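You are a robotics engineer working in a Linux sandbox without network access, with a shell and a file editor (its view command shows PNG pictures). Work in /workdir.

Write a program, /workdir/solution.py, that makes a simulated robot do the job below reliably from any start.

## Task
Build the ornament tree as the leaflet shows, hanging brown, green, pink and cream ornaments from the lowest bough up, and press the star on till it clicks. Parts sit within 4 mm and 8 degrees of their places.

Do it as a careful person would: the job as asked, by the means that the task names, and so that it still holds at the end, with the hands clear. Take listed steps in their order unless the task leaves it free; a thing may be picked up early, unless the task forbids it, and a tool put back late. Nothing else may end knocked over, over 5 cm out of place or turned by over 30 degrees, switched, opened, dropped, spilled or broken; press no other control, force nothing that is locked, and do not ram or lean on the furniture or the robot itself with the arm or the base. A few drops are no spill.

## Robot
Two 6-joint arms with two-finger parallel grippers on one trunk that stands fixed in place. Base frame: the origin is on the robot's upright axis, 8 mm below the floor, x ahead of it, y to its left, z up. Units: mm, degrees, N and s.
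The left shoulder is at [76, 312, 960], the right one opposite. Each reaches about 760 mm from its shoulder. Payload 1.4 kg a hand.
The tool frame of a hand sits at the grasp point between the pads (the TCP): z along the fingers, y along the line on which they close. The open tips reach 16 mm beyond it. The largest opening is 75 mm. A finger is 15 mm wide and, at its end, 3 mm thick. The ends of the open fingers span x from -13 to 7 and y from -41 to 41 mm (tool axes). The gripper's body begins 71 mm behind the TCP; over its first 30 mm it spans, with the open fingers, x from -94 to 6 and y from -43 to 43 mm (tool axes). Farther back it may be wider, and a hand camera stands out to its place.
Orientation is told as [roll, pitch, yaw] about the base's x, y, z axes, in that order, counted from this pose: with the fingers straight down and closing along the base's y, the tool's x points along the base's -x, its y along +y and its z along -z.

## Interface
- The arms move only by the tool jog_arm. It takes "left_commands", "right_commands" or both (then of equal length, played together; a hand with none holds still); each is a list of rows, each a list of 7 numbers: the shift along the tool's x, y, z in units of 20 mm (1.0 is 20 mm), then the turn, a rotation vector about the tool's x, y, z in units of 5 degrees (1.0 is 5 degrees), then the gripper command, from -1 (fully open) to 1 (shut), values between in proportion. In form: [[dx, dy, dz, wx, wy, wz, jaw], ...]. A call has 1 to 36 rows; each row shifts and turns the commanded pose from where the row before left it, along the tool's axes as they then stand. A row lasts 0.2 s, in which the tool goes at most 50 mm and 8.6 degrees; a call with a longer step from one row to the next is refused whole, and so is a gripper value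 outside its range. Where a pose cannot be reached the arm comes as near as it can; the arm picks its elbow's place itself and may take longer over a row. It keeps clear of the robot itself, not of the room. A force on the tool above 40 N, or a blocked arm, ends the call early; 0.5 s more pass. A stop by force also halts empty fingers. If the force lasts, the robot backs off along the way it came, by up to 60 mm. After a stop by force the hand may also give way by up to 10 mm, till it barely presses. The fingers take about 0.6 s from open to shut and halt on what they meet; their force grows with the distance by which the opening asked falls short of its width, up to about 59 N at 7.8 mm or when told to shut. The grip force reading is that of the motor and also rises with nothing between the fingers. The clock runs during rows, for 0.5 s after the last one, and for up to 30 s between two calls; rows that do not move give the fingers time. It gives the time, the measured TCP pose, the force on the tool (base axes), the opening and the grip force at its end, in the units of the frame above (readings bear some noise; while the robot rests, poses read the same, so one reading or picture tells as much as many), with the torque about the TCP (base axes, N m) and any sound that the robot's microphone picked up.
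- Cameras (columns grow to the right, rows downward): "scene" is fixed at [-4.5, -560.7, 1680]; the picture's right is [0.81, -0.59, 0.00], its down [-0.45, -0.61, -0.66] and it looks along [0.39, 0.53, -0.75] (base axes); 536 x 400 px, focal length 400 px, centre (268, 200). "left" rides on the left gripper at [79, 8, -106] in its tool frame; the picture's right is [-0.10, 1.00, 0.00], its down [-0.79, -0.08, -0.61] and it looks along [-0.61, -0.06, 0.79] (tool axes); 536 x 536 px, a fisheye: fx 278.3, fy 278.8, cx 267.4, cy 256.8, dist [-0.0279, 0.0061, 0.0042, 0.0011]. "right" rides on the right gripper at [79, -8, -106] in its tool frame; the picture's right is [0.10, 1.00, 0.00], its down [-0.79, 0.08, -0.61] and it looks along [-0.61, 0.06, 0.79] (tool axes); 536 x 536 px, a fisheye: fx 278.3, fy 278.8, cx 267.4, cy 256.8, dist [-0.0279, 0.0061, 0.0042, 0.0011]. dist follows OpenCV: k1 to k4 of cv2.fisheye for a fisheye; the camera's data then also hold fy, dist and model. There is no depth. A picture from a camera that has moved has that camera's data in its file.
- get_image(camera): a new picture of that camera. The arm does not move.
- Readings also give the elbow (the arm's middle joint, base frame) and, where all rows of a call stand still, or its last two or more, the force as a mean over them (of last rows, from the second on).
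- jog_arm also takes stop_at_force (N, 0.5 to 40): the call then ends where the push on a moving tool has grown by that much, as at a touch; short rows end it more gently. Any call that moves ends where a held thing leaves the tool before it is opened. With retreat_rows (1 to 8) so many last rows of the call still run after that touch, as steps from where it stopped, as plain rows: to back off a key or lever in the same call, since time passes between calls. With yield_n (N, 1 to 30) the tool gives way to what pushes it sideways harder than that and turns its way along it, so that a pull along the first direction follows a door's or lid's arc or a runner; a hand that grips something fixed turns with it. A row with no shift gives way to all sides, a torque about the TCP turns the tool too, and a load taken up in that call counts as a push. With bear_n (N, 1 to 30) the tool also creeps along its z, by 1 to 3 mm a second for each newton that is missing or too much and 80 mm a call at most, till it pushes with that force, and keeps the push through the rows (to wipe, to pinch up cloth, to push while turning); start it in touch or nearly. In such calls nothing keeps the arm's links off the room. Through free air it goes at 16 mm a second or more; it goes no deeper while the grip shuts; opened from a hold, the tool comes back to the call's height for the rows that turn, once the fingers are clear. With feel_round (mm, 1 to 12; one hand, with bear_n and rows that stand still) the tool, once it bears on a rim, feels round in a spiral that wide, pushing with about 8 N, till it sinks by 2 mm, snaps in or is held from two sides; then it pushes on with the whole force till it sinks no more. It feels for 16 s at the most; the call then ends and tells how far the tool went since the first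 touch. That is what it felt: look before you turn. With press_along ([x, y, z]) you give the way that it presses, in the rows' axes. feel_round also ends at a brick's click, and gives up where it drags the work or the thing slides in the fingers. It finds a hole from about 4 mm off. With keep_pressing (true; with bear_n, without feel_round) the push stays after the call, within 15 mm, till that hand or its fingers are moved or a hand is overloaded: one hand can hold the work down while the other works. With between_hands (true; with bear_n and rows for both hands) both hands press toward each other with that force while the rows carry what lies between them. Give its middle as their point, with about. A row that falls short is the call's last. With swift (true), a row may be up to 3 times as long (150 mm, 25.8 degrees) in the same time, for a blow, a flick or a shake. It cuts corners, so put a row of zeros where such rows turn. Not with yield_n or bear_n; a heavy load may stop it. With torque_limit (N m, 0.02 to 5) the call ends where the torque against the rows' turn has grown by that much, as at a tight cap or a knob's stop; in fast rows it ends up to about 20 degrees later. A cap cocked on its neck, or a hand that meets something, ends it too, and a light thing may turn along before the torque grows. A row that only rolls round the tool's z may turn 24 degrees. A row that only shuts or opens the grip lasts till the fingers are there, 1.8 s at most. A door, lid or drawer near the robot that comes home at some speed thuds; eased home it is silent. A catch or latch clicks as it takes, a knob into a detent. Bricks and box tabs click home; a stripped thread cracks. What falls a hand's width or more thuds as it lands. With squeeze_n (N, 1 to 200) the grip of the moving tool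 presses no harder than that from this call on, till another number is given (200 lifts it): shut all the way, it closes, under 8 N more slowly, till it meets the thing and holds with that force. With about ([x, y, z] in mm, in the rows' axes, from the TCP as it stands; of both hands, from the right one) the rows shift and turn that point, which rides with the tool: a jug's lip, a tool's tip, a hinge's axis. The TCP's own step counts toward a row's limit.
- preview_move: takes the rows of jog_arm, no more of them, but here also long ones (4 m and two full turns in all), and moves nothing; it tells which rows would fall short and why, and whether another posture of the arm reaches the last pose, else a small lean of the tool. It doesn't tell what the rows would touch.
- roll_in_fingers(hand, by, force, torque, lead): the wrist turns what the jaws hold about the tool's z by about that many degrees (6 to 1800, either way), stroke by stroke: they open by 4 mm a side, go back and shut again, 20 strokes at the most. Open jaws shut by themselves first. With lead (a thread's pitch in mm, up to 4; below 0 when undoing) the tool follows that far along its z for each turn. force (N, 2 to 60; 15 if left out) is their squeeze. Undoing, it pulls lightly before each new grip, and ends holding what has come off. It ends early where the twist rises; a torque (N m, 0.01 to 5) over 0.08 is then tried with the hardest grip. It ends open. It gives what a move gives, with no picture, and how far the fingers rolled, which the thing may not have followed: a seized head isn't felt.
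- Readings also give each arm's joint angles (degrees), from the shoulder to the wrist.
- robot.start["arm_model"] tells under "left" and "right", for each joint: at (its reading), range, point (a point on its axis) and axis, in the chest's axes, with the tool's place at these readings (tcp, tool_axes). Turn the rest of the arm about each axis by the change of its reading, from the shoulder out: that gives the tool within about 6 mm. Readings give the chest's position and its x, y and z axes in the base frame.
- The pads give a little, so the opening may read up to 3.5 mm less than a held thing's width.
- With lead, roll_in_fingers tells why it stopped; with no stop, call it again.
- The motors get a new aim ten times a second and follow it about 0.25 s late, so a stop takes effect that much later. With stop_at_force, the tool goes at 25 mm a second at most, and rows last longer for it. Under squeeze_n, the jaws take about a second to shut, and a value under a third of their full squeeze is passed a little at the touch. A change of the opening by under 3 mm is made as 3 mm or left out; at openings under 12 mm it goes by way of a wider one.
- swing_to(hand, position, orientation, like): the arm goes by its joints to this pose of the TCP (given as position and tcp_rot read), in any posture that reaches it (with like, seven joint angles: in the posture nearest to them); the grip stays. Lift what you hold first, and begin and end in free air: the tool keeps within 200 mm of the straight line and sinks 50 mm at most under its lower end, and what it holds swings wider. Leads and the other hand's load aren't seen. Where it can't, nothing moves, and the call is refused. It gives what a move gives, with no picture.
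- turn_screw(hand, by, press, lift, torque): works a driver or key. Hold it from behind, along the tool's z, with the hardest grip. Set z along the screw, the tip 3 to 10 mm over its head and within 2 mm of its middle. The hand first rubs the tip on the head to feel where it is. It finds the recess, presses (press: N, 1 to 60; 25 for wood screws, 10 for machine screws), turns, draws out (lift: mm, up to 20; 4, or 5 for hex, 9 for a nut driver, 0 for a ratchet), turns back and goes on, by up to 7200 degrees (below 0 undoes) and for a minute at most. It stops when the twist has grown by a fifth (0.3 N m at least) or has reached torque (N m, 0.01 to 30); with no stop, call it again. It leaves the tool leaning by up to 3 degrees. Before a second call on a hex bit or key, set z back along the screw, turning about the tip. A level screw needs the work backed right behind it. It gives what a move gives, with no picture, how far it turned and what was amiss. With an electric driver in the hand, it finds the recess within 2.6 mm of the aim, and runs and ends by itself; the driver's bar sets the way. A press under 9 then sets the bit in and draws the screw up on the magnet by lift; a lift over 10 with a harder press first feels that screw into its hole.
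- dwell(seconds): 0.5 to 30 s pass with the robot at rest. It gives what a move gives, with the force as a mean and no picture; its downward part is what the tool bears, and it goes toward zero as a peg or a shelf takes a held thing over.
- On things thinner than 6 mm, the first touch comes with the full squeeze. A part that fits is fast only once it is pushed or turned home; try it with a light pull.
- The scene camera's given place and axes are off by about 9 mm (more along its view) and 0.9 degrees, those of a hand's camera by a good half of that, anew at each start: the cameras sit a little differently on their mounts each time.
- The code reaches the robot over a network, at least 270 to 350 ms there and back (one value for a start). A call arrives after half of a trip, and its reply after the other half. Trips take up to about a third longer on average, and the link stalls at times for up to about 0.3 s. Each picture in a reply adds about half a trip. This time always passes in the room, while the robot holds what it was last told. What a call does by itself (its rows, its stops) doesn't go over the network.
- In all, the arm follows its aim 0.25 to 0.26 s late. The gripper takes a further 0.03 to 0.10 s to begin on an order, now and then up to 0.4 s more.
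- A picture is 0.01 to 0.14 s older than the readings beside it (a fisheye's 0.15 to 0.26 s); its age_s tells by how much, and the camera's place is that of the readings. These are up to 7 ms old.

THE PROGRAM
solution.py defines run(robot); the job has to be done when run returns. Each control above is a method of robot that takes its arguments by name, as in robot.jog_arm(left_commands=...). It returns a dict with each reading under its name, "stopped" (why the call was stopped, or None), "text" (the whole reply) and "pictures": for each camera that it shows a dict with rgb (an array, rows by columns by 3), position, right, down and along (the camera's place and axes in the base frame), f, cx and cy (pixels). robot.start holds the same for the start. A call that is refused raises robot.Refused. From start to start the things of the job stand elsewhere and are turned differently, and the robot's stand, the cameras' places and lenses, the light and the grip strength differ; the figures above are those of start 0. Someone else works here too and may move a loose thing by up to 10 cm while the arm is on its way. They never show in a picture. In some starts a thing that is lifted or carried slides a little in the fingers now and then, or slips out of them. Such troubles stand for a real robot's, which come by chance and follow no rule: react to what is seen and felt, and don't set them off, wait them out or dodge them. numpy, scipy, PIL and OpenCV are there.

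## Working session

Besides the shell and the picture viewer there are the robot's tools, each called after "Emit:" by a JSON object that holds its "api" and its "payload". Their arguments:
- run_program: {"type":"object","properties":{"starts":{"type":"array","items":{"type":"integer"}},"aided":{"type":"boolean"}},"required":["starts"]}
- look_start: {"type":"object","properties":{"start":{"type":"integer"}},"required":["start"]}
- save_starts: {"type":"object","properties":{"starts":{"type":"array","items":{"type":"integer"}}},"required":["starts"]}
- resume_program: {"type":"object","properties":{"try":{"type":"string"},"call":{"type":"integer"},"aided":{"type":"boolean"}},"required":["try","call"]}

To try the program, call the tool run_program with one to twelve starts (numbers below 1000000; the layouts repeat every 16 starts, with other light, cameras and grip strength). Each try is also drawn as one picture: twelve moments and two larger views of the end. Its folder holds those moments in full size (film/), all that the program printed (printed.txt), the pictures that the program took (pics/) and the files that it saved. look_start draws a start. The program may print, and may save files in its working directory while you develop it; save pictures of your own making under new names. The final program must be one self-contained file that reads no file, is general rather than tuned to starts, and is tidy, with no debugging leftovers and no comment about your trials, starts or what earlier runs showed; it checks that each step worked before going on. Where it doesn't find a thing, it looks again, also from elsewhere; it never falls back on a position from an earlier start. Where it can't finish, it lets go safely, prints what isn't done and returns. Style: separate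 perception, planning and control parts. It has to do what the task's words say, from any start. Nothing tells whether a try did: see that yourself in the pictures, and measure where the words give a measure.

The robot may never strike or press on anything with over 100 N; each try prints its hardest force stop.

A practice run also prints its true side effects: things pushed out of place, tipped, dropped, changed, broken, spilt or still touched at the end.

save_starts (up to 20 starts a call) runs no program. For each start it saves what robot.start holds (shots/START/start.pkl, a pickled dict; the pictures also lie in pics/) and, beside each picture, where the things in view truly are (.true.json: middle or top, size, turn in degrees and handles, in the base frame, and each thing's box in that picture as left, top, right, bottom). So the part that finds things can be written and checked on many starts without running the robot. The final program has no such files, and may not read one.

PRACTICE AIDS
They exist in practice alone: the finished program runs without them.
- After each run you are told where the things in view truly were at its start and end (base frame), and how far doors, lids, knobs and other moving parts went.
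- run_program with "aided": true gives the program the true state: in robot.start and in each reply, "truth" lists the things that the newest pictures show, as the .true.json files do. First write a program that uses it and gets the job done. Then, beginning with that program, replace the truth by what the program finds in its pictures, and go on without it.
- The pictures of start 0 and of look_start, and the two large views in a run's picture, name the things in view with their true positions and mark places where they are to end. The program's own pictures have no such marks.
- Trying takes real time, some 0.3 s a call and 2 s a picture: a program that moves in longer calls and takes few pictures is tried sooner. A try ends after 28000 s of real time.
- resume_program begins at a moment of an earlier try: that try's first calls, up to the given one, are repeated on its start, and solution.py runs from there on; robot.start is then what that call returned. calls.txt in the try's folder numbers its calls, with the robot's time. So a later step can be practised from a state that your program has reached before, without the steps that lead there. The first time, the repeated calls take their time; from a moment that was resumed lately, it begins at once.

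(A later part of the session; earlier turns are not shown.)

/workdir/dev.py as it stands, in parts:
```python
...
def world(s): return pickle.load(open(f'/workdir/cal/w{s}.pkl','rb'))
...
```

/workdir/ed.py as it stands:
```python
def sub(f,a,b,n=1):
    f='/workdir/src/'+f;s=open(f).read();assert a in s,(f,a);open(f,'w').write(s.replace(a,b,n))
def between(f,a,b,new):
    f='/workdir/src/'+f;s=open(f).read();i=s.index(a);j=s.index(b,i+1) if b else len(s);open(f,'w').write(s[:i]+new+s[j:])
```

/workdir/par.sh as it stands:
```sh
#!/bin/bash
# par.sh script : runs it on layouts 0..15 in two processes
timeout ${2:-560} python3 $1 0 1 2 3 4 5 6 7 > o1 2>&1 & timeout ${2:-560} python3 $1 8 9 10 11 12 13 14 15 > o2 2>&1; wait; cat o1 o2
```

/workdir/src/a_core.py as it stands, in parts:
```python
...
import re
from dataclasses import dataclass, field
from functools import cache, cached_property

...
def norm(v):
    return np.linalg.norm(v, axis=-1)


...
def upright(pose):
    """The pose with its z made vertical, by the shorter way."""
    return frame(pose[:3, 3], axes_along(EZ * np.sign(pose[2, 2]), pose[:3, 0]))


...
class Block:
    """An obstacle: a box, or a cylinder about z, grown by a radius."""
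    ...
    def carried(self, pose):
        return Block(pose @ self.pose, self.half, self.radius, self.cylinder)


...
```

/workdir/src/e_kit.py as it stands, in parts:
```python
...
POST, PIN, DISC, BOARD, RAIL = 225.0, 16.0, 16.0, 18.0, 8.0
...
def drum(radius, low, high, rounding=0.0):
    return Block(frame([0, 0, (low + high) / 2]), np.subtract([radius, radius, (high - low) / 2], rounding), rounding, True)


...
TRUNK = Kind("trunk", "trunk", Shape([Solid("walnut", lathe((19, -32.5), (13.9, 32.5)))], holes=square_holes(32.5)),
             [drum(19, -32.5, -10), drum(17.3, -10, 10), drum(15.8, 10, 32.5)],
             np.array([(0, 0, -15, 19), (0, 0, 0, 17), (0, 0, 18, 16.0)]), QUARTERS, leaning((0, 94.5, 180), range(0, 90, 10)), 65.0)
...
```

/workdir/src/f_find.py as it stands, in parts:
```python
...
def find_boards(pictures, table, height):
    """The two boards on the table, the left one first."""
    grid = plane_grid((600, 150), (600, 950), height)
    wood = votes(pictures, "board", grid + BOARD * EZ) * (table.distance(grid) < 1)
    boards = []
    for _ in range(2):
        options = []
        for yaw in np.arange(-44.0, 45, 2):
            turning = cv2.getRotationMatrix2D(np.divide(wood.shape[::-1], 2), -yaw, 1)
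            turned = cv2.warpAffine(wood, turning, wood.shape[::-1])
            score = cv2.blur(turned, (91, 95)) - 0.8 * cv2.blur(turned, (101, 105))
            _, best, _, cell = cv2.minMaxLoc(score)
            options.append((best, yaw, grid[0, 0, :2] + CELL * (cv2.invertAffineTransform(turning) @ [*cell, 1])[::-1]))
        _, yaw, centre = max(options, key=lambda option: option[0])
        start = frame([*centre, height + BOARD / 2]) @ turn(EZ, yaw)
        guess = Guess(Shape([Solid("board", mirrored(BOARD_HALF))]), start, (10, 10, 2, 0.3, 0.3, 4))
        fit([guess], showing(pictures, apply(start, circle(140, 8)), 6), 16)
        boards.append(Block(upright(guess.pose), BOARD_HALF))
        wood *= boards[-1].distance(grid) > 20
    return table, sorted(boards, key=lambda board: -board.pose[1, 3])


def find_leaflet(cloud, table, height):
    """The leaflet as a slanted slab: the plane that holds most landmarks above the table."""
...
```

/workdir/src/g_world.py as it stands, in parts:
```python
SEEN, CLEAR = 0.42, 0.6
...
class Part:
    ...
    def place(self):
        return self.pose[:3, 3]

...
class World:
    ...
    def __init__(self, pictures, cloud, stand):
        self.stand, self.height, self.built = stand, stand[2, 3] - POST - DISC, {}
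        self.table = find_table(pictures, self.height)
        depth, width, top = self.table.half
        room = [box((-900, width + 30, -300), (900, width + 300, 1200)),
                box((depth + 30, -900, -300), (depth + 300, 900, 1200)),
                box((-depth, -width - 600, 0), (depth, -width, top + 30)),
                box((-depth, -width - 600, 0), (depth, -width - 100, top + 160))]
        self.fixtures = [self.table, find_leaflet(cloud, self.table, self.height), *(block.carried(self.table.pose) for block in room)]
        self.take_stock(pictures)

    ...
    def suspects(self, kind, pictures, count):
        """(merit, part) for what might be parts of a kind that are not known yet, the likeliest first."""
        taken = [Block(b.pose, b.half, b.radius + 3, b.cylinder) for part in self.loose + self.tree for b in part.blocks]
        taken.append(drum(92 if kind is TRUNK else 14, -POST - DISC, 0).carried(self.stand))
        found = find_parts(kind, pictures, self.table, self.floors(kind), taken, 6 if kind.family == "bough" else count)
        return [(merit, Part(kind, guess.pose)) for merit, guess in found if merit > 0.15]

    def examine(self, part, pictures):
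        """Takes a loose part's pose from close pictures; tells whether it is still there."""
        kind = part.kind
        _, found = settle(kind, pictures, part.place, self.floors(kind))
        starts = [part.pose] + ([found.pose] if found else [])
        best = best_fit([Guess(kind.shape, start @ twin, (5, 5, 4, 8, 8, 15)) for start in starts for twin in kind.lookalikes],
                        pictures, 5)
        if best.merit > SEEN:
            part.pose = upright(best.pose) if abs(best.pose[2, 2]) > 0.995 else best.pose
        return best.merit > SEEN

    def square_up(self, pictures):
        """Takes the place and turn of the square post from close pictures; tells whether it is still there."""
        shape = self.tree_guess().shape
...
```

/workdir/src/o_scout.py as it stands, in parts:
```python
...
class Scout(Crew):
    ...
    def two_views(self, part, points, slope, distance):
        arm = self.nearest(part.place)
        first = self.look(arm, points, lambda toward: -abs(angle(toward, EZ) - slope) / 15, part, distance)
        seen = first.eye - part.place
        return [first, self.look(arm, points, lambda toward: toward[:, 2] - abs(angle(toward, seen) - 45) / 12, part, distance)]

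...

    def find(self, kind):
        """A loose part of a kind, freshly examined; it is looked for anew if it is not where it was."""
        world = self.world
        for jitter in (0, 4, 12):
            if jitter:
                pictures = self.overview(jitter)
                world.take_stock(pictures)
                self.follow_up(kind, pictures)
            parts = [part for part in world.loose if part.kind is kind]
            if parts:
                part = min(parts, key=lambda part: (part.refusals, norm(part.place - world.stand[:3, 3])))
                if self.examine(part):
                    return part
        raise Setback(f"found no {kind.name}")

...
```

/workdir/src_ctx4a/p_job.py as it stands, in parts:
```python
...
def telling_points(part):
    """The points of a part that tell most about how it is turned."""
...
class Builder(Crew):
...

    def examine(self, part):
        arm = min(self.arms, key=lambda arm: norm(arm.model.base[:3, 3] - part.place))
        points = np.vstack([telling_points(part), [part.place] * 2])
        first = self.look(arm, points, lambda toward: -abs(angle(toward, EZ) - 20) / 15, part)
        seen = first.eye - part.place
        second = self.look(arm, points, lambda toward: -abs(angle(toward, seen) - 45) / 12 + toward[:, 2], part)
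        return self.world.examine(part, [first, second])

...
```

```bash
            postures, merit = next(self.planners(steps)).offers(arm.model)
            room = arm.space(self.blocks()).clearance(postures)
            away = norm(arm.model.tool(postures)[:, :2, 3] - self.world.stand[:2, 3])
            self.go(arm, postures[np.argmax(merit + room / 10 + np.minimum(away, 250) / 80)])
            side = self.side_view(arm)
            fit_load(arm.load, [arm.picture(), side], unsure=True)
        if arm or self.tried:
            self.study_post()

    def advance(self, steps):
        """Does one of the steps."""
        if not self.holder and not self.tried:
            self.fetch(steps)
        for _ in range(7):
            if self.holder:
                self.deliver(steps)
        if self.holder:
            raise Setback(f"found no grasp in which to place the {steps[0].kind.name}")
        step, done = self.tried, self.confirm(self.tried) or self.confirm(self.tried)
        self.tried = None
        if not done:
            if not step.limb:
                self.world.loose.append(Part(step.kind, self.world.stand @ step.way[1]))
            raise Setback(f"the {step.kind.name} is not in its place")

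    def prepare(self, setbacks):
        if not self.world:
            self.survey(4 * setbacks)
        self.study_post()
        world, models = self.world, [arm.model for arm in self.arms]
        world.stand = max(world.stand @ QUARTERS[:2], key=lambda stand: building_ease(models, world, stand, self.random))

    def undone(self, steps):
        return [step for step in steps if not self.world or step not in self.world.built]

    def complete(self, stage, setbacks):
        if setbacks:
            self.recover(stage)
        for _ in self.undone(stage):
            print('=====', stage[0].kind.name, self.arms[0].reply['time_s'], round(time.process_time()), time.strftime('%T'))
            self.advance(self.undone(stage))

    def build(self, stages):
        persist(self.prepare)
        for _ in range(3):
            if any(map(self.undone, stages)):
                for stage in stages:
                    persist(partial(self.complete, stage))
                persist(lambda _: self.review())

    def stand_clear(self, _):
        if self.holder:
            self.put_down(self.holder)
        for arm in self.arms:
            self.go(arm, PARKED)
            arm.open_to(75)


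def persist(action):
    """Repeats an action, which is told the number of setbacks so far, till it works out or patience ends."""
    for setbacks in range(PATIENCE):
        try:
            return action(setbacks)
        except Setback as setback:
            print(f"Trying again: {setback}.")
    return action(PATIENCE)


def run(robot):
    builder, stages = Builder(robot), leaflet_stages()
    try:
        builder.build(stages)
    except Setback as setback:
        print(f"Giving up: {setback}.")
    try:
        persist(builder.stand_clear)
    except Setback as setback:
        print(f"The hands are not clear: {setback}.")
    undone = [step.kind.name for stage in stages for step in builder.undone(stage)]
    print(f"Not done: {', '.join(undone)}." if undone else "The tree is complete.")
EOF
python3 - <<'EOF'
from ed import *
sub('g_world.py','''    pose: np.ndarray

    @property
    def place''','''    pose: np.ndarray
    refusals: int = 0

    @property
    def place''')
sub('n_crew.py','        self.world = None\n','        self.world, self.views = None, []\n')
sub('i_grasp.py','''    """One part's way onto the tree, as its poses in the stand's frame."""

    kind: Kind
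    way: np.ndarray
''','''    """One part's way onto the tree, as its poses in the stand's frame; an ornament's step names that of its bough."""

    kind: Kind
    way: np.ndarray
    limb: "Step" = None
''')
sub('i_grasp.py','Step(trinket, way[-1] @ end @ hook_way(limb))','Step(trinket, way[-1] @ end @ hook_way(limb), stages[-1][0])')
sub('o_scout.py','keep_off=(), steep=None','keep_off=()')
between('x.py','class _U','PICS=[]','')
between('x.py','def truly','NS=[0]','''_sv=Scout.survey
def _s(self,j):
    _sv(self,j);W=self.world;print('SURVEY',round(time.process_time()),W.stand[:3,3],{k.name:W.missing(k) for k in KIT if W.missing(k)})
Scout.survey=_s
_cf=World.confirm
def _c(self,step,ps):
    r=_cf(self,step,ps);pickle.dump(dict(stand=self.stand,built=[(p.kind.name,p.pose) for p in self.built.values()],loose=[(p.kind.name,p.pose) for p in self.loose],height=self.height,blocks=[[b.__dict__ for b in x] for x in (self.fixtures,self.boards)]),open(f'w{len(self.built)}.pkl','wb'));return r
World.confirm=_c
''')
sub('x.py',"        JOGS.append((self.hand,self.aim,self.stated,self.force,r[self.hand+'_torque']))\n","")
sub('x.py',"p=_pic(self);p.n=len(PICS);","p=_pic(self);p.n=len(PICS);p.errors=self.model.errors;p.load=self.load and (self.load.kind.name,self.load.pose);")
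sub('x.py',"if f not in('fit_load','find_stand')","if f not in('fit_load','best_of','find_stand')")
sub('x.py',"sys._getframe(2).f_code.co_name)","sys._getframe(3).f_code.co_name)")
EOF
cat > mkworld.py <<'EOF'
exec(open('dev.py').read())
for s in map(int,sys.argv[1:]):
    P,M,(L,T)=cal(s);t0=time.time();W=World(P,L,T);pickle.dump(W,open(f'cal/w{s}.pkl','wb'))
    ok=lambda p:any(norm(p.place-c)<27 for c,_,_ in true_places(s,p.kind,T))
    print(s,round(time.time()-t0),len(W.loose),'false',[(p.kind.name,p.place.round()) for p in W.loose if not ok(p) and p.kind is not STAR and 'cream' not in p.kind.name],'missing',{k.name:[(round(m,2),ok(p)) for m,p in W.suspects(k,P,6)] for k in KIT if W.missing(k)},flush=True)
EOF
sed -i '/W.furniture/d' dev.py; ./par.sh mkworld.py
```

```text
Traceback (most recent call last):
  File "/workdir/mkworld.py", line 3, in <module>
    P,M,(L,T)=cal(s);t0=time.time();W=World(P,L,T);pickle.dump(W,open(f'cal/w{s}.pkl','wb'))
                                      ~~~~~^^^^^^^
  File "/workdir/src/g_world.py", line 63, in __init__
    self.take_stock(pictures)
    ~~~~~~~~~~~~~~~^^^^^^^^^^
  File "/workdir/src/g_world.py", line 68, in take_stock
    self.boards += [drum(24, 0, BOARD / 2 + SEAT).carried(self.boards[1].pose @ frame([x, y, 0]))
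                                                          ^^^^^^^^^^^^^^^^^^^
AttributeError: 'list' object has no attribute 'pose'
Traceback (most recent call last):
  File "/workdir/mkworld.py", line 3, in <module>
    P,M,(L,T)=cal(s);t0=time.time();W=World(P,L,T);pickle.dump(W,open(f'cal/w{s}.pkl','wb'))
                                      ~~~~~^^^^^^^
  File "/workdir/src/g_world.py", line 63, in __init__
    self.take_stock(pictures)
    ~~~~~~~~~~~~~~~^^^^^^^^^^
  File "/workdir/src/g_world.py", line 68, in take_stock
    self.boards += [drum(24, 0, BOARD / 2 + SEAT).carried(self.boards[1].pose @ frame([x, y, 0]))
                                                          ^^^^^^^^^^^^^^^^^^^
AttributeError: 'list' object has no attribute 'pose'
```

```bash
cd /workdir && sed -i 's/return table, sorted(boards/return sorted(boards/' src/f_find.py && sed -i 's/import cache, cached_property/import cache, cached_property, partial/' src/a_core.py && ./par.sh mkworld.py; python3 -m pyflakes --version
```

```text
0 44 17 false [] missing {}
1 48 17 false [] missing {}
2 48 17 false [] missing {}
3 49 17 false [] missing {}
4 45 17 false [] missing {}
5 45 17 false [] missing {}
6 46 17 false [] missing {}
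7 45 17 false [] missing {}
8 44 17 false [] missing {}
9 46 17 false [] missing {}
10 48 17 false [] missing {}
11 48 17 false [] missing {}
12 47 17 false [] missing {}
13 45 17 false [] missing {}
14 45 17 false [('brown ball', array([610., 253., 788.]))] missing {}
15 46 16 false [] missing {'trunk': [(np.float64(0.36), True), (np.float64(0.23), False), (np.float64(0.21), False)]}
python3.13: No module named pyflakes
```

```bash
cd /workdir && python3 - <<'EOF'
from ed import *
sub('g_world.py','''        taken.append(drum(92 if kind is TRUNK else 14, -POST - DISC, 0).carried(self.stand))
''','''        taken += [drum(92 if kind is TRUNK else 14, -POST - DISC, 0).carried(self.stand), replace(self.leaflet, radius=25)]
''')
sub('g_world.py','[Block(b.pose, b.half, b.radius + 3, b.cylinder) for part in self.loose + self.tree for b in part.blocks]','[replace(block, radius=block.radius + 3) for part in self.loose + self.tree for block in part.blocks]')
sub('a_core.py','import dataclass, field','import dataclass, field, replace')
sub('g_world.py','''        self.fixtures = [self.table, find_leaflet(cloud, self.table, self.height), *(block''','''        self.leaflet = find_leaflet(cloud, self.table, self.height)
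        self.fixtures = [self.table, self.leaflet, *(block''')
sub('g_world.py','self.stand, self.height, self.built = stand, stand[2, 3] - POST - DISC, {}','self.stand, self.height, self.built, self.mirages = stand, stand[2, 3] - POST - DISC, {}, []')
sub('g_world.py','''        return [(merit, Part(kind, guess.pose)) for merit, guess in found if merit > 0.15]
''','''        parts = [(merit, Part(kind, guess.pose)) for merit, guess in found]
        return [(merit, part) for merit, part in parts if merit > (CLEAR if self.disproved(part) > 1 else 0.2)]

    def disproved(self, part):
        """How often a close look has found no such part in this place."""
        return sum(mirage.kind is part.kind and norm(mirage.place - part.place) < 20 for mirage in self.mirages)
''')
sub('g_world.py','''            part.pose = upright(best.pose) if abs(best.pose[2, 2]) > 0.995 else best.pose
''','''            part.pose = upright(best.pose) if abs(best.pose[2, 2]) > 0.995 else best.pose
        else:
            self.loose.remove(part)
            self.mirages.append(part)
''')
sub('g_world.py','''from close pictures; tells whether it is still there."""
        kind''','''from close pictures, or forgets it; tells whether it is still there."""
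        kind''')
between('o_scout.py','    def examine(','    def find(','''    def examine(self, part):
        return self.world.examine(part, self.two_views(part, np.vstack([telling_points(part), [part.place] * 2]), 20, 160))

''')
EOF
cat > lg.sh <<'EOF'
#!/bin/bash
# lg.sh RUN START : terse log
grep -v "^  [0-9]\|rivals\|inhand" runs/$1_start$2/log.txt | sed 's/  */ /g;s/\[ /[/g;s/; the commanded pose.*//;s/lead \[[^]]*\] //' | awk '/^shot/{o="#"$2;for(i=4;i<=NF;i++){if($i~/^[0-9]/)o=o" "substr($i,3);else if($i~/^(hole|wire)/)o=o substr($i,1,1) substr($i,7)};printf "%s; ",o;next}/^(=====|!!|Try|Giv)/{printf "\n%s ",$0;next}{printf "%s ",$0}' | cut -c1-${3:-900}
EOF
./mk.sh 3300 src/[a-z]_*.py src/x.py
```

```text
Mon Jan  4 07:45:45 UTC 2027
```

Emit:
{"api": "run_program", "payload": {"starts": [2,6,12,14]}}

```text
start 2: the program ran to its end; ended at 2183 s after 843 calls; force stops 0; side effects: none; picture: runs/014_start2/film.png
truly, at the start (base frame, mm): ornament tree stand middle [466.0, 286.0, 859.0], turned 3.0 degrees; turned trunk middle [317.0, -88.0, 781.0], turned -60.0 degrees; longest fir bough middle [475.0, 590.0, 764.0], turned -86.0 degrees; little brown paper ball middle [321.0, 57.0, 787.0], turned -84.0 degrees; little brown paper ball middle [329.0, -22.0, 787.0], turned -84.0 degrees; trunk bead middle [414.0, -109.0, 766.0], turned -84.0 degrees; long fir bough middle [412.0, 586.0, 764.0], turned -86.0 degrees; little green paper ball middle [368.0, -231.0, 749.0], turned -135.0 degrees; little green paper ball middle [399.0, -58.0, 787.0], turned -168.0 degrees; trunk bead middle [479.0, -103.0, 766.0], turned -84.0 degrees; short fir bough middle [349.0, 581.0, 764.0], turned -86.0 degrees; little pink paper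 drop middle [468.0, 72.0, 787.0], turned -84.0 degrees; little pink paper drop middle [476.0, -7.0, 787.0], turned -84.0 degrees; trunk bead middle [544.0, -96.0, 766.0], turned -84.0 degrees; shortest fir bough middle [282.0, 632.0, 764.0], turned -86.0 degrees; little cream paper drop middle [542.0, 80.0, 787.0], turned -84.0 degrees
truly, at the end (base frame, mm): ornament tree stand middle [466.0, 286.0, 859.0], turned 3.0 degrees; turned trunk middle [466.0, 286.0, 785.0], turned 3.0 degrees; longest fir bough middle [475.0, 590.0, 764.0], turned -86.0 degrees; little brown paper ball middle [321.0, 57.0, 787.0], turned -84.0 degrees; little brown paper ball middle [329.0, -22.0, 787.0], turned -84.0 degrees; trunk bead middle [414.0, -109.0, 766.0], turned -84.0 degrees; long fir bough middle [412.0, 586.0, 764.0], turned -86.0 degrees; little green paper ball middle [368.0, -231.0, 749.0], turned -135.0 degrees; little green paper ball middle [399.0, -58.0, 787.0], turned -168.0 degrees; trunk bead middle [479.0, -103.0, 766.0], turned -84.0 degrees; short fir bough middle [349.0, 581.0, 764.0], turned -86.0 degrees; little pink paper drop middle [468.0, 72.0, 787.0], turned -84.0 degrees; little pink paper drop middle [476.0, -7.0, 787.0], turned -84.0 degrees; trunk bead middle [544.0, -96.0, 766.0], turned -84.0 degrees; shortest fir bough middle [282.0, 632.0, 764.0], turned -86.0 degrees; little cream paper drop middle [542.0, 80.0, 787.0], turned -84.0 degrees

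start 6: the program ran to its end; ended at 2073 s after 801 calls; force stops 0; side effects: none; picture: runs/014_start6/film.png
truly, at the start (base frame, mm): ornament tree stand middle [327.0, 204.0, 860.0], turned 113.0 degrees; turned trunk middle [331.0, -173.0, 782.0], turned -92.0 degrees; longest fir bough middle [399.0, 476.0, 765.0], turned -93.0 degrees; little brown paper ball middle [252.0, 49.0, 749.0], turned 19.0 degrees; little brown paper ball middle [257.0, -230.0, 788.0], turned -36.0 degrees; trunk bead middle [338.0, -225.0, 767.0], turned -77.0 degrees; long fir bough middle [336.0, 479.0, 765.0], turned -93.0 degrees; little green paper ball middle [298.0, -55.0, 788.0], turned -77.0 degrees; little green paper ball middle [481.0, -311.0, 750.0], turned -140.0 degrees; trunk bead middle [401.0, -211.0, 767.0], turned -77.0 degrees; short fir bough middle [273.0, 483.0, 765.0], turned -93.0 degrees; little pink paper drop middle [370.0, -39.0, 788.0], turned -77.0 degrees; little pink paper drop middle [387.0, -117.0, 788.0], turned -77.0 degrees; trunk bead middle [465.0, -197.0, 767.0], turned -77.0 degrees; shortest fir bough middle [214.0, 542.0, 765.0], turned -93.0 degrees; little cream paper drop middle [442.0, -22.0, 788.0], turned -77.0 degrees
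truly, at the end (base frame, mm): ornament tree stand middle [327.0, 204.0, 860.0], turned 113.0 degrees; turned trunk middle [327.0, 204.0, 786.0], turned -67.0 degrees; longest fir bough middle [399.0, 476.0, 765.0], turned -93.0 degrees; little brown paper ball middle [252.0, 49.0, 749.0], turned 19.0 degrees; little brown paper ball middle [257.0, -230.0, 788.0], turned -36.0 degrees; trunk bead middle [338.0, -225.0, 768.0], turned -77.0 degrees; long fir bough middle [336.0, 479.0, 765.0], turned -93.0 degrees; little green paper ball middle [298.0, -55.0, 788.0], turned -77.0 degrees; little green paper ball middle [481.0, -311.0, 750.0], turned -140.0 degrees; trunk bead middle [401.0, -211.0, 768.0], turned -77.0 degrees; short fir bough middle [273.0, 483.0, 765.0], turned -93.0 degrees; little pink paper drop middle [370.0, -39.0, 788.0], turned -77.0 degrees; little pink paper drop middle [387.0, -117.0, 788.0], turned -77.0 degrees; trunk bead middle [465.0, -197.0, 767.0], turned -77.0 degrees; shortest fir bough middle [214.0, 542.0, 765.0], turned -93.0 degrees; little cream paper drop middle [442.0, -22.0, 788.0], turned -77.0 degrees

start 12: the program ran to its end; ended at 2153 s after 851 calls; force stops 0; side effects: none; picture: runs/014_start12/film.png
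truly, at the start (base frame, mm): ornament tree stand middle [562.0, 130.0, 862.0], turned -110.0 degrees; turned trunk middle [449.0, -336.0, 750.0], turned 1.0 degrees; longest fir bough middle [637.0, 520.0, 767.0], turned -80.0 degrees; little brown paper ball middle [368.0, -56.0, 790.0], turned -89.0 degrees; little brown paper ball middle [369.0, -136.0, 790.0], turned -89.0 degrees; trunk bead middle [446.0, -230.0, 769.0], turned -89.0 degrees; long fir bough middle [574.0, 509.0, 767.0], turned -80.0 degrees; little green paper ball middle [374.0, -271.0, 790.0], turned 130.0 degrees; little green paper ball middle [443.0, -135.0, 790.0], turned -89.0 degrees; trunk bead middle [511.0, -229.0, 769.0], turned -89.0 degrees; short fir bough middle [512.0, 498.0, 767.0], turned -80.0 degrees; little pink paper drop middle [516.0, -54.0, 790.0], turned -89.0 degrees; little pink paper drop middle [517.0, -134.0, 790.0], turned -89.0 degrees; trunk bead middle [576.0, -229.0, 769.0], turned -89.0 degrees; shortest fir bough middle [441.0, 542.0, 767.0], turned -80.0 degrees; little cream paper drop middle [590.0, -53.0, 790.0], turned -89.0 degrees
truly, at the end (base frame, mm): ornament tree stand middle [562.0, 130.0, 862.0], turned -110.0 degrees; turned trunk middle [562.0, 130.0, 788.0], turned 71.0 degrees; longest fir bough middle [637.0, 520.0, 767.0], turned -80.0 degrees; little brown paper ball middle [368.0, -56.0, 790.0], turned -89.0 degrees; little brown paper ball middle [369.0, -136.0, 790.0], turned -89.0 degrees; trunk bead middle [446.0, -230.0, 769.0], turned -89.0 degrees; long fir bough middle [574.0, 509.0, 767.0], turned -80.0 degrees; little green paper ball middle [374.0, -271.0, 790.0], turned 130.0 degrees; little green paper ball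 middle [443.0, -135.0, 790.0], turned -89.0 degrees; trunk bead middle [511.0, -229.0, 769.0], turned -89.0 degrees; short fir bough middle [512.0, 498.0, 767.0], turned -80.0 degrees; little pink paper drop middle [516.0, -54.0, 790.0], turned -89.0 degrees; little pink paper drop middle [517.0, -134.0, 790.0], turned -89.0 degrees; trunk bead middle [576.0, -229.0, 769.0], turned -89.0 degrees; shortest fir bough middle [441.0, 542.0, 767.0], turned -80.0 degrees; little cream paper drop middle [590.0, -53.0, 790.0], turned -89.0 degrees

start 14: the program ran to its end; ended at 2120 s after 823 calls; force stops 0; side effects: none; picture: runs/014_start14/film.png
truly, at the start (base frame, mm): ornament tree stand middle [372.0, 198.0, 865.0], turned 25.0 degrees; turned trunk middle [283.0, -203.0, 787.0], turned 27.0 degrees; longest fir bough middle [484.0, 484.0, 770.0], turned -81.0 degrees; little brown paper ball middle [275.0, -58.0, 793.0], turned -82.0 degrees; little brown paper ball middle [222.0, 50.0, 754.0], turned -159.0 degrees; trunk bead middle [375.0, -221.0, 772.0], turned -82.0 degrees; long fir bough middle [421.0, 475.0, 770.0], turned -81.0 degrees; little green paper ball middle [349.0, -48.0, 793.0], turned -82.0 degrees; little green paper ball middle [487.0, -316.0, 755.0], turned 45.0 degrees; trunk bead middle [439.0, -212.0, 772.0], turned -82.0 degrees; short fir bough middle [359.0, 465.0, 770.0], turned -81.0 degrees; little pink paper drop middle [422.0, -38.0, 793.0], turned -82.0 degrees; little pink paper drop middle [433.0, -117.0, 793.0], turned -82.0 degrees; trunk bead middle [503.0, -203.0, 772.0], turned -82.0 degrees; shortest fir bough middle [289.0, 511.0, 770.0], turned -81.0 degrees; little cream paper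 drop middle [495.0, -28.0, 793.0], turned -82.0 degrees
truly, at the end (base frame, mm): ornament tree stand middle [372.0, 198.0, 865.0], turned 25.0 degrees; turned trunk middle [372.0, 198.0, 791.0], turned 111.0 degrees; longest fir bough middle [484.0, 484.0, 770.0], turned -81.0 degrees; little brown paper ball middle [275.0, -58.0, 793.0], turned -82.0 degrees; trunk bead middle [375.0, -221.0, 772.0], turned -82.0 degrees; long fir bough middle [421.0, 475.0, 770.0], turned -81.0 degrees; little green paper ball middle [349.0, -48.0, 793.0], turned -82.0 degrees; little green paper ball middle [487.0, -316.0, 755.0], turned 45.0 degrees; trunk bead middle [439.0, -212.0, 772.0], turned -82.0 degrees; short fir bough middle [359.0, 465.0, 770.0], turned -81.0 degrees; little pink paper drop middle [422.0, -38.0, 793.0], turned -82.0 degrees; little pink paper drop middle [433.0, -117.0, 793.0], turned -82.0 degrees; trunk bead middle [503.0, -203.0, 772.0], turned -82.0 degrees; shortest fir bough middle [289.0, 511.0, 770.0], turned -81.0 degrees; little cream paper drop middle [495.0, -28.0, 793.0], turned -82.0 degrees; little cream paper drop middle [506.0, -107.0, 793.0], turned -82.0 degrees
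```

```bash
cd /workdir && wc -l src/*.py && cat lg.sh && ./lg.sh 014 2 | head -80
```

```text
   262 src/a_core.py
   143 src/b_cam.py
    57 src/base.py
   164 src/c_cal.py
   181 src/d_fit.py
     3 src/dog.py
    16 src/e1.py
    26 src/e2.py
    28 src/e3.py
    14 src/e4.py
    15 src/e5.py
    49 src/e6.py
    15 src/e7.py
    21 src/e8.py
   146 src/e_kit.py
   175 src/f_find.py
   161 src/g_world.py
   189 src/h_plan.py
   309 src/i_grasp.py
   120 src/m_ctl.py
    55 src/n_crew.py
   134 src/o_scout.py
   275 src/p_job.py
    46 src/x.py
    21 src/x12.py
  2625 total
#!/bin/bash
# lg.sh RUN START : terse log
grep -v "^  [0-9]\|rivals\|inhand" runs/$1_start$2/log.txt | sed 's/  */ /g;s/\[ /[/g;s/; the commanded pose.*//;s/lead \[[^]]*\] //' | awk '/^shot/{o="#"$2;for(i=4;i<=NF;i++){if($i~/^[0-9]/)o=o" "substr($i,3);else if($i~/^(hole|wire)/)o=o substr($i,1,1) substr($i,7)};printf "%s; ",o;next}/^(=====|!!|Try|Giv)/{printf "\n%s ",$0;next}{printf "%s ",$0}' | cut -c1-${3:-900}
SURVEY 59 [464.45 280.47 967.18] {} #0 83; 
===== trunk 127.1 85 07:50:42 #1 70h86; PICK 1 -1.6 0 [-1. 3. 19.] [0.96 0.29 0. ] [0.24 -0.81 -0.54] #2 66; #3 68; ROUTE left 0.0 #4 81 81; HOVER [1.2 0.6 -1.3 0.9 -0.6 -0.3] #5 87 80; HOVER [-0.4 0.1 0.1 -0.1 0.2 -0.3] #6 76h31 83; ENTRY [-0. -0.1 -12.1 0.4 -0.5 0.1] SEAT [2.8 2.1 6.3 0.7 -1.2 0. ] #7 58; CONFIRM [-0.2 -0. 4.4 -0.2 0.1 -0.3] #8 58; CONFIRM [-0.9 -0.6 4.3 0.4 -0.2 1.4] 
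Trying again: the trunk is not in its place. 
===== trunk 242.8 91 07:52:24 #9 05; #10 32; #11 21h11; #12 19h00; 
Trying again: found no trunk. 
===== trunk 501.0 195 07:58:16 #13 17h35; #14 14; #15 33; 
Trying again: found no trunk. 
===== trunk 687.0 288 08:02:33 #16 31; #17 30h34; #18 14h00; #19 17; #20 13; 
Trying again: found no trunk. 
===== trunk 1037.1 379 08:07:12 #21 32; 
Trying again: found no trunk. 
===== trunk 1187.9 466 08:11:14 #22 23h12; 
Trying again: found no trunk. 
===== trunk 1410.6 559 08:15:42 #23 25; 
Trying again: found no trunk. 
===== trunk 1650.7 647 08:19:57 #24 34; #25 27h24; 
Trying again: found no trunk. 
===== trunk 1872.1 748 08:25:19 #26 12h28; 
Giving up: found no trunk. Not done: trunk, longest bough, brown ball, brown ball, bead, long bough, green ball, green ball, bead, short bough, pink drop, pink drop, bead, shortest bough, cream drop, cream drop, star. 
```

```bash
cd /workdir && cat src/p_job.py
```

```text
# =============================================================================
# The job: building
# =============================================================================

SQUEEZE = {"trunk": 30, "bead": 30, "bough": 200, "ornament": 4, "star": 200}
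LEEWAYS = (0, 3, 6)
PATIENCE = 8


class Builder(Scout):
    def __init__(self, robot):
        super().__init__(robot)
        # The step at which the part in hand was last brought to the tree, and the setbacks since it was taken up.
        self.tried, self.fumbles = None, 0

    def planners(self, steps, without=None):
        """Planners that put up with more and more makeshifts."""
        world, models = self.world, [arm.model for arm in self.arms]
        return (Planner(models, steps, world.stand, world.blocks(without), world.table, self.random, leeway) for leeway in LEEWAYS)

    def grip(self, arm, kind, grasp):
        arm.shut(SQUEEZE[kind.family])
        if not 0.55 * grasp.width[0] < arm.opening < grasp.width[0] + 6:
            arm.open_to(grasp.width[0] + SPARE)
            arm.move(withdrawn(arm.tool, [APPROACH])[0], touching=True)
            raise Setback(f"the {arm.hand} hand missed the {kind.name}")
        arm.load, arm.grasp = Part(kind, inverse(grasp.tool[0])), grasp

    def let_go(self, arm):
        arm.load = None
        arm.open_to(arm.grasp.width[0] + SPARE)
        arm.move(withdrawn(arm.tool, [APPROACH])[0], touching=True)

    def take(self, arm, part, grasp):
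        arm.open_to(grasp.width[0] + SPARE)
        self.go(arm, arm.model.solve(lifted(part.pose @ grasp.tool[0], [APPROACH])[0]))
        guess = best_fit([Guess(part.kind.shape, part.pose, (2.5, 2.5, 1, 0.5, 0.5, 1))], [arm.picture()], 6, (0.01, 0.01))
        if guess.merit < SEEN:
            raise Setback(f"the {part.kind.name} is no longer where it was")
        arm.reach(*lifted(guess.pose @ grasp.tool[0], [30, 0]))
        self.grip(arm, part.kind, grasp)
        self.world.loose.remove(part)
        self.fumbles, self.views = 0, []
        arm.move(raised(arm.tool, PIN + 4), lifted(arm.tool, [APPROACH])[0], touching=True, rest=1)
        fit_load(arm.load, [arm.picture()], unsure=part.kind.family == "bough")

    def fetch(self, steps):
        part = self.find(steps[0].kind)
        part.refusals += 1
        for planner in self.planners(steps, part):
            if choice := planner.pick(part, self.world.bed(part)):
                merit, model, grasp = choice
                print('PICK', model.side, round(merit, 1), planner.leeway, grasp.tool[0, :3, 3].round(), grasp.tool[0, :3, 1], grasp.tool[0, :3, 2])
                return self.take(self.arms[model.side < 0], part, grasp)
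        raise Setback(f"found no way to take the {part.kind.name} to its place")

    def hand_over(self, giver, meeting):
        taker, load, grasp = self.other(giver), giver.load, meeting.grasp
        self.go(giver, meeting.joints)
        taker.open_to(grasp.width[0] + SPARE)
        self.go(taker, taker.model.solve(withdrawn(giver.tool @ load.pose @ grasp.tool[0], [APPROACH])[0]))
        expected = load.pose
        held, (_, correction) = fit_load(load, [giver.picture(), taker.picture()])
        if held.support < SEEN:
            raise Setback(f"the {load.kind.name} has shifted in the fingers")
        # The taker follows the part's shift, but only so far that it keeps clear of the giver's fingers.
        if norm(twist_between(expected @ grasp.tool[0], load.pose @ grasp.tool[0]) / [8, 8, 8, 15, 15, 15]) < 1:
            taker.reach(*withdrawn(correction @ held.pose @ grasp.tool[0], [35, 0]))
            self.grip(taker, load.kind, grasp)
            self.let_go(giver)

    def put_down(self, arm):
        load = arm.load
        tool = unloading(arm.model, load, arm.opening, self.blocks(), self.world.table, self.random)
        self.go(arm, arm.model.solve(lifted(tool, [APPROACH])[0]))
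        arm.feel(straight(arm.tool, tool, 5), stop_at_force=12)
        self.world.loose.append(Part(load.kind, arm.tool @ load.pose))
        self.tried = None
        self.let_go(arm)

    def aim_at(self, arm, route, unsure=False):
        """The tool's poses along a route, from both hands' pictures of the held part and the tree."""
        world, kind = self.world, route.step.kind
        limb = world.built.get(route.step.limb)
        tree = world.tree_guess(limb)
        target = Guess(without_holes(limb.kind.shape), world.stand @ limb.pose, (4, 4, 3, 1, 1.5, 2)) if limb else tree
        pictures = [arm.picture(), self.other(arm).picture()]
        held, (correction, _) = fit_load(arm.load, pictures, [tree, target][:1 + bool(limb)], unsure)
        if min(held.support, target.merit) < SEEN:
            raise Setback(f"the {kind.name} and the tree are not both to be seen")
        stand = correction @ target.pose @ (inverse(limb.pose) if limb else frame())
        if not limb:
            world.stand = upright(stand)
        return stand @ route.way @ inverse(arm.load.pose)

    def line_up(self, arm, planner, route):
        """Brings the held part to the start of a route and gives the tool's poses along it; None if its grasp won't do."""
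        tools = self.world.stand @ route.way @ inverse(arm.load.pose)
        self.go(arm, arm.model.solve(tools[0]))
        goal = apply(self.world.stand, apply(route.way[1], (RING_HEIGHT + 8) * EZ) if route.step.limb else (PIN + 4) * EZ)
        self.side_view(arm, [goal] * 4, arm.space([]).obstacles(arm.model.solve(raised(tools[1], -10))))
        tools = self.aim_at(arm, route, unsure=True)
        print('HOVER', twist_between(arm.tool, tools[0]).round(1))
        if norm(twist_between(arm.tool, tools[0])) < 20 and planner.placing(arm.model, arm.hold, route, strict=False)[0] > -np.inf:
            for _ in range(3):
                arm.move(tools[0], rest=1)
                tools = self.aim_at(arm, route)
                print('HOVER', twist_between(arm.tool, tools[0]).round(1))
                if norm(twist_between(arm.tool, tools[0]) / [2, 2, 4, 3, 3, 3]) < (2.5 if route.step.limb else 1):
                    break
            return tools

    def enter(self, arm, route, rim):
        """Works a part's hole over the post or the pin, wiggling it the more the more often that has failed."""
        round_hole, axis = route.step.kind is STAR, frame(self.world.stand[:3, 3])
        arm.reach(raised(rim, 4 if round_hole else PIN + 4), step=4)
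        arm.move(raised(rim, 3), step=4)
        phases, size = np.linspace(0, 6 * np.pi, 19), 1 + self.fumbles * 0.7
        if round_hole:
            wiggle = frame(1.5 * size * np.sin(phases / 6)[:, None] * (rotation(np.degrees(phases)[:, None] * EZ) @ EX))
        else:
            wiggle = axis @ turn(EZ, WIGGLE * size * np.sin(phases)) @ inverse(axis)
        poses = raised(wiggle @ rim, np.linspace(0, -7, len(phases)))
        poses = [*poses[arm.model.slack(arm.model.solve(poses)) > 1], *raised(rim, [-9, -11])]
        arm.feel(poses, push=1.5, rest=1)
        tools = self.aim_at(arm, route)
        print('ENTRY', twist_between(tools[1], arm.tool).round(1))
        part, aim = arm.tool @ arm.load.pose, tools[1] @ arm.load.pose
        if part[2, 3] > aim[2, 3] - 4 or norm((part - aim)[:2, 3]) > 4:
            raise Setback(f"the {route.step.kind.name} did not go onto the post")
        return raised(arm.tool, (tools[2] @ arm.load.pose)[2, 3] - part[2, 3])

    def thread(self, arm, route, tools):
        """Lets a part down the post in so loose a hold that it cannot jam: a bough just rests on the lower finger."""
        seat = raised(self.enter(arm, route, tools[1]), 4)
        way = straight(arm.tool, seat, 6)
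        self.make_room(arm, arm.model.solve(way))
        arm.load = None
        if route.step.kind.family == "bough":
            arm.open_to(arm.opening + 8)
        arm.feel(way, squeeze_n=5, stop_at_force=12)
        print('SEAT', twist_between(seat, arm.tool).round(1))

    def hang(self, arm, route, tools):
        arm.move(tools[1], step=5)
        arm.move(raised(tools[2], 1), step=3)

    def press_on(self, arm, route, tools):
        arm.clicked = False
        seat, push = self.enter(arm, route, tools[1]), 0
        for harder in STAR_PUSHES:
            if arm.clicked or not arm.feel([seat] * 3, np.linspace(push, harder, 4)[1:]):
                break
            push = harder
            print('PRESS', push, twist_between(seat, arm.tool).round(1))
        arm.feel([seat] * 4, np.linspace(push, 0, 5)[1:])
        if not arm.clicked:
            raise Setback("the star did not click")

    def place(self, arm, route, tools):
        self.tried = route.step
        try:
            {"ornament": self.hang, "star": self.press_on}.get(route.step.kind.family, self.thread)(arm, route, tools)
        except Setback:
            if arm.load:
                arm.move(raised(arm.tool, tools[0][2, 3] - arm.tool[2, 3]), tools[0], step=4, touching=True)
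            raise
        self.let_go(arm)

    def deliver(self, steps):
        """Takes the held part one move nearer to its place: onto the tree if that can be done, else into the other hand."""
        arm = self.holder
        for planner in self.planners(steps):
            if route := planner.route_for(arm.model, arm.hold):
                print('ROUTE', arm.hand, route.cost)
                tools = self.line_up(arm, planner, route)
                return None if tools is None else self.place(arm, route, tools)
            if meeting := planner.meeting(arm.model, arm.hold):
                g = meeting.grasp
                print('PASS', round(meeting.merit, 1), g.tool[0, :3, 3].round(), g.tool[0, :3, 1], g.tool[0, :3, 2])
                return self.hand_over(arm, meeting)
        raise Setback(f"found no way to place the {arm.load.kind.name}")

    def recover(self, steps):
        """After a setback: finds out afresh what the hands hold and how the stand stands."""
        for arm in self.arms:
            if arm.load:
                arm.jog(arm.still(5))
            elif arm.jaw == 1:
                arm.open_to(arm.opening + SPARE)
        arm = self.holder
        if arm:
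            self.fumbles += 1
            if self.fumbles > 3:
                return self.put_down(arm)
            postures, merit = next(self.planners(steps)).offers(arm.model)
            room = arm.space(self.blocks()).clearance(postures)
            away = norm(arm.model.tool(postures)[:, :2, 3] - self.world.stand[:2, 3])
            self.go(arm, postures[np.argmax(merit + room / 10 + np.minimum(away, 250) / 80)])
            side = self.side_view(arm)
            fit_load(arm.load, [arm.picture(), side], unsure=True)
        if arm or self.tried:
            self.study_post()

    def advance(self, steps):
        """Does one of the steps."""
        if not self.holder and not self.tried:
            self.fetch(steps)
        for _ in range(7):
            if self.holder:
                self.deliver(steps)
        if self.holder:
            raise Setback(f"found no grasp in which to place the {steps[0].kind.name}")
        step, done = self.tried, self.confirm(self.tried) or self.confirm(self.tried)
        self.tried = None
        if not done:
            if not step.limb:
                self.world.loose.append(Part(step.kind, self.world.stand @ step.way[1]))
            raise Setback(f"the {step.kind.name} is not in its place")

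    def prepare(self, setbacks):
        if not self.world:
            self.survey(4 * setbacks)
        self.study_post()
        world, models = self.world, [arm.model for arm in self.arms]
        world.stand = max(world.stand @ QUARTERS[:2], key=lambda stand: building_ease(models, world, stand, self.random))

    def undone(self, steps):
        return [step for step in steps if not self.world or step not in self.world.built]

    def complete(self, stage, setbacks):
        if setbacks:
            self.recover(stage)
        for _ in self.undone(stage):
            print('=====', stage[0].kind.name, self.arms[0].reply['time_s'], round(time.process_time()), time.strftime('%T'))
            self.advance(self.undone(stage))

    def build(self, stages):
        persist(self.prepare)
        for _ in range(3):
            if any(map(self.undone, stages)):
                for stage in stages:
                    persist(partial(self.complete, stage))
                persist(lambda _: self.review())

    def stand_clear(self, _):
        if self.holder:
            self.put_down(self.holder)
        for arm in self.arms:
            self.go(arm, PARKED)
            arm.open_to(75)


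def persist(action):
    """Repeats an action, which is told the number of setbacks so far, till it works out or patience ends."""
    for setbacks in range(PATIENCE):
        try:
            return action(setbacks)
        except Setback as setback:
            print(f"Trying again: {setback}.")
    return action(PATIENCE)


def run(robot):
    builder, stages = Builder(robot), leaflet_stages()
    try:
        builder.build(stages)
    except Setback as setback:
        print(f"Giving up: {setback}.")
    try:
        persist(builder.stand_clear)
    except Setback as setback:
        print(f"The hands are not clear: {setback}.")
    undone = [step.kind.name for stage in stages for step in builder.undone(stage)]
    print(f"Not done: {', '.join(undone)}." if undone else "The tree is complete.")
```

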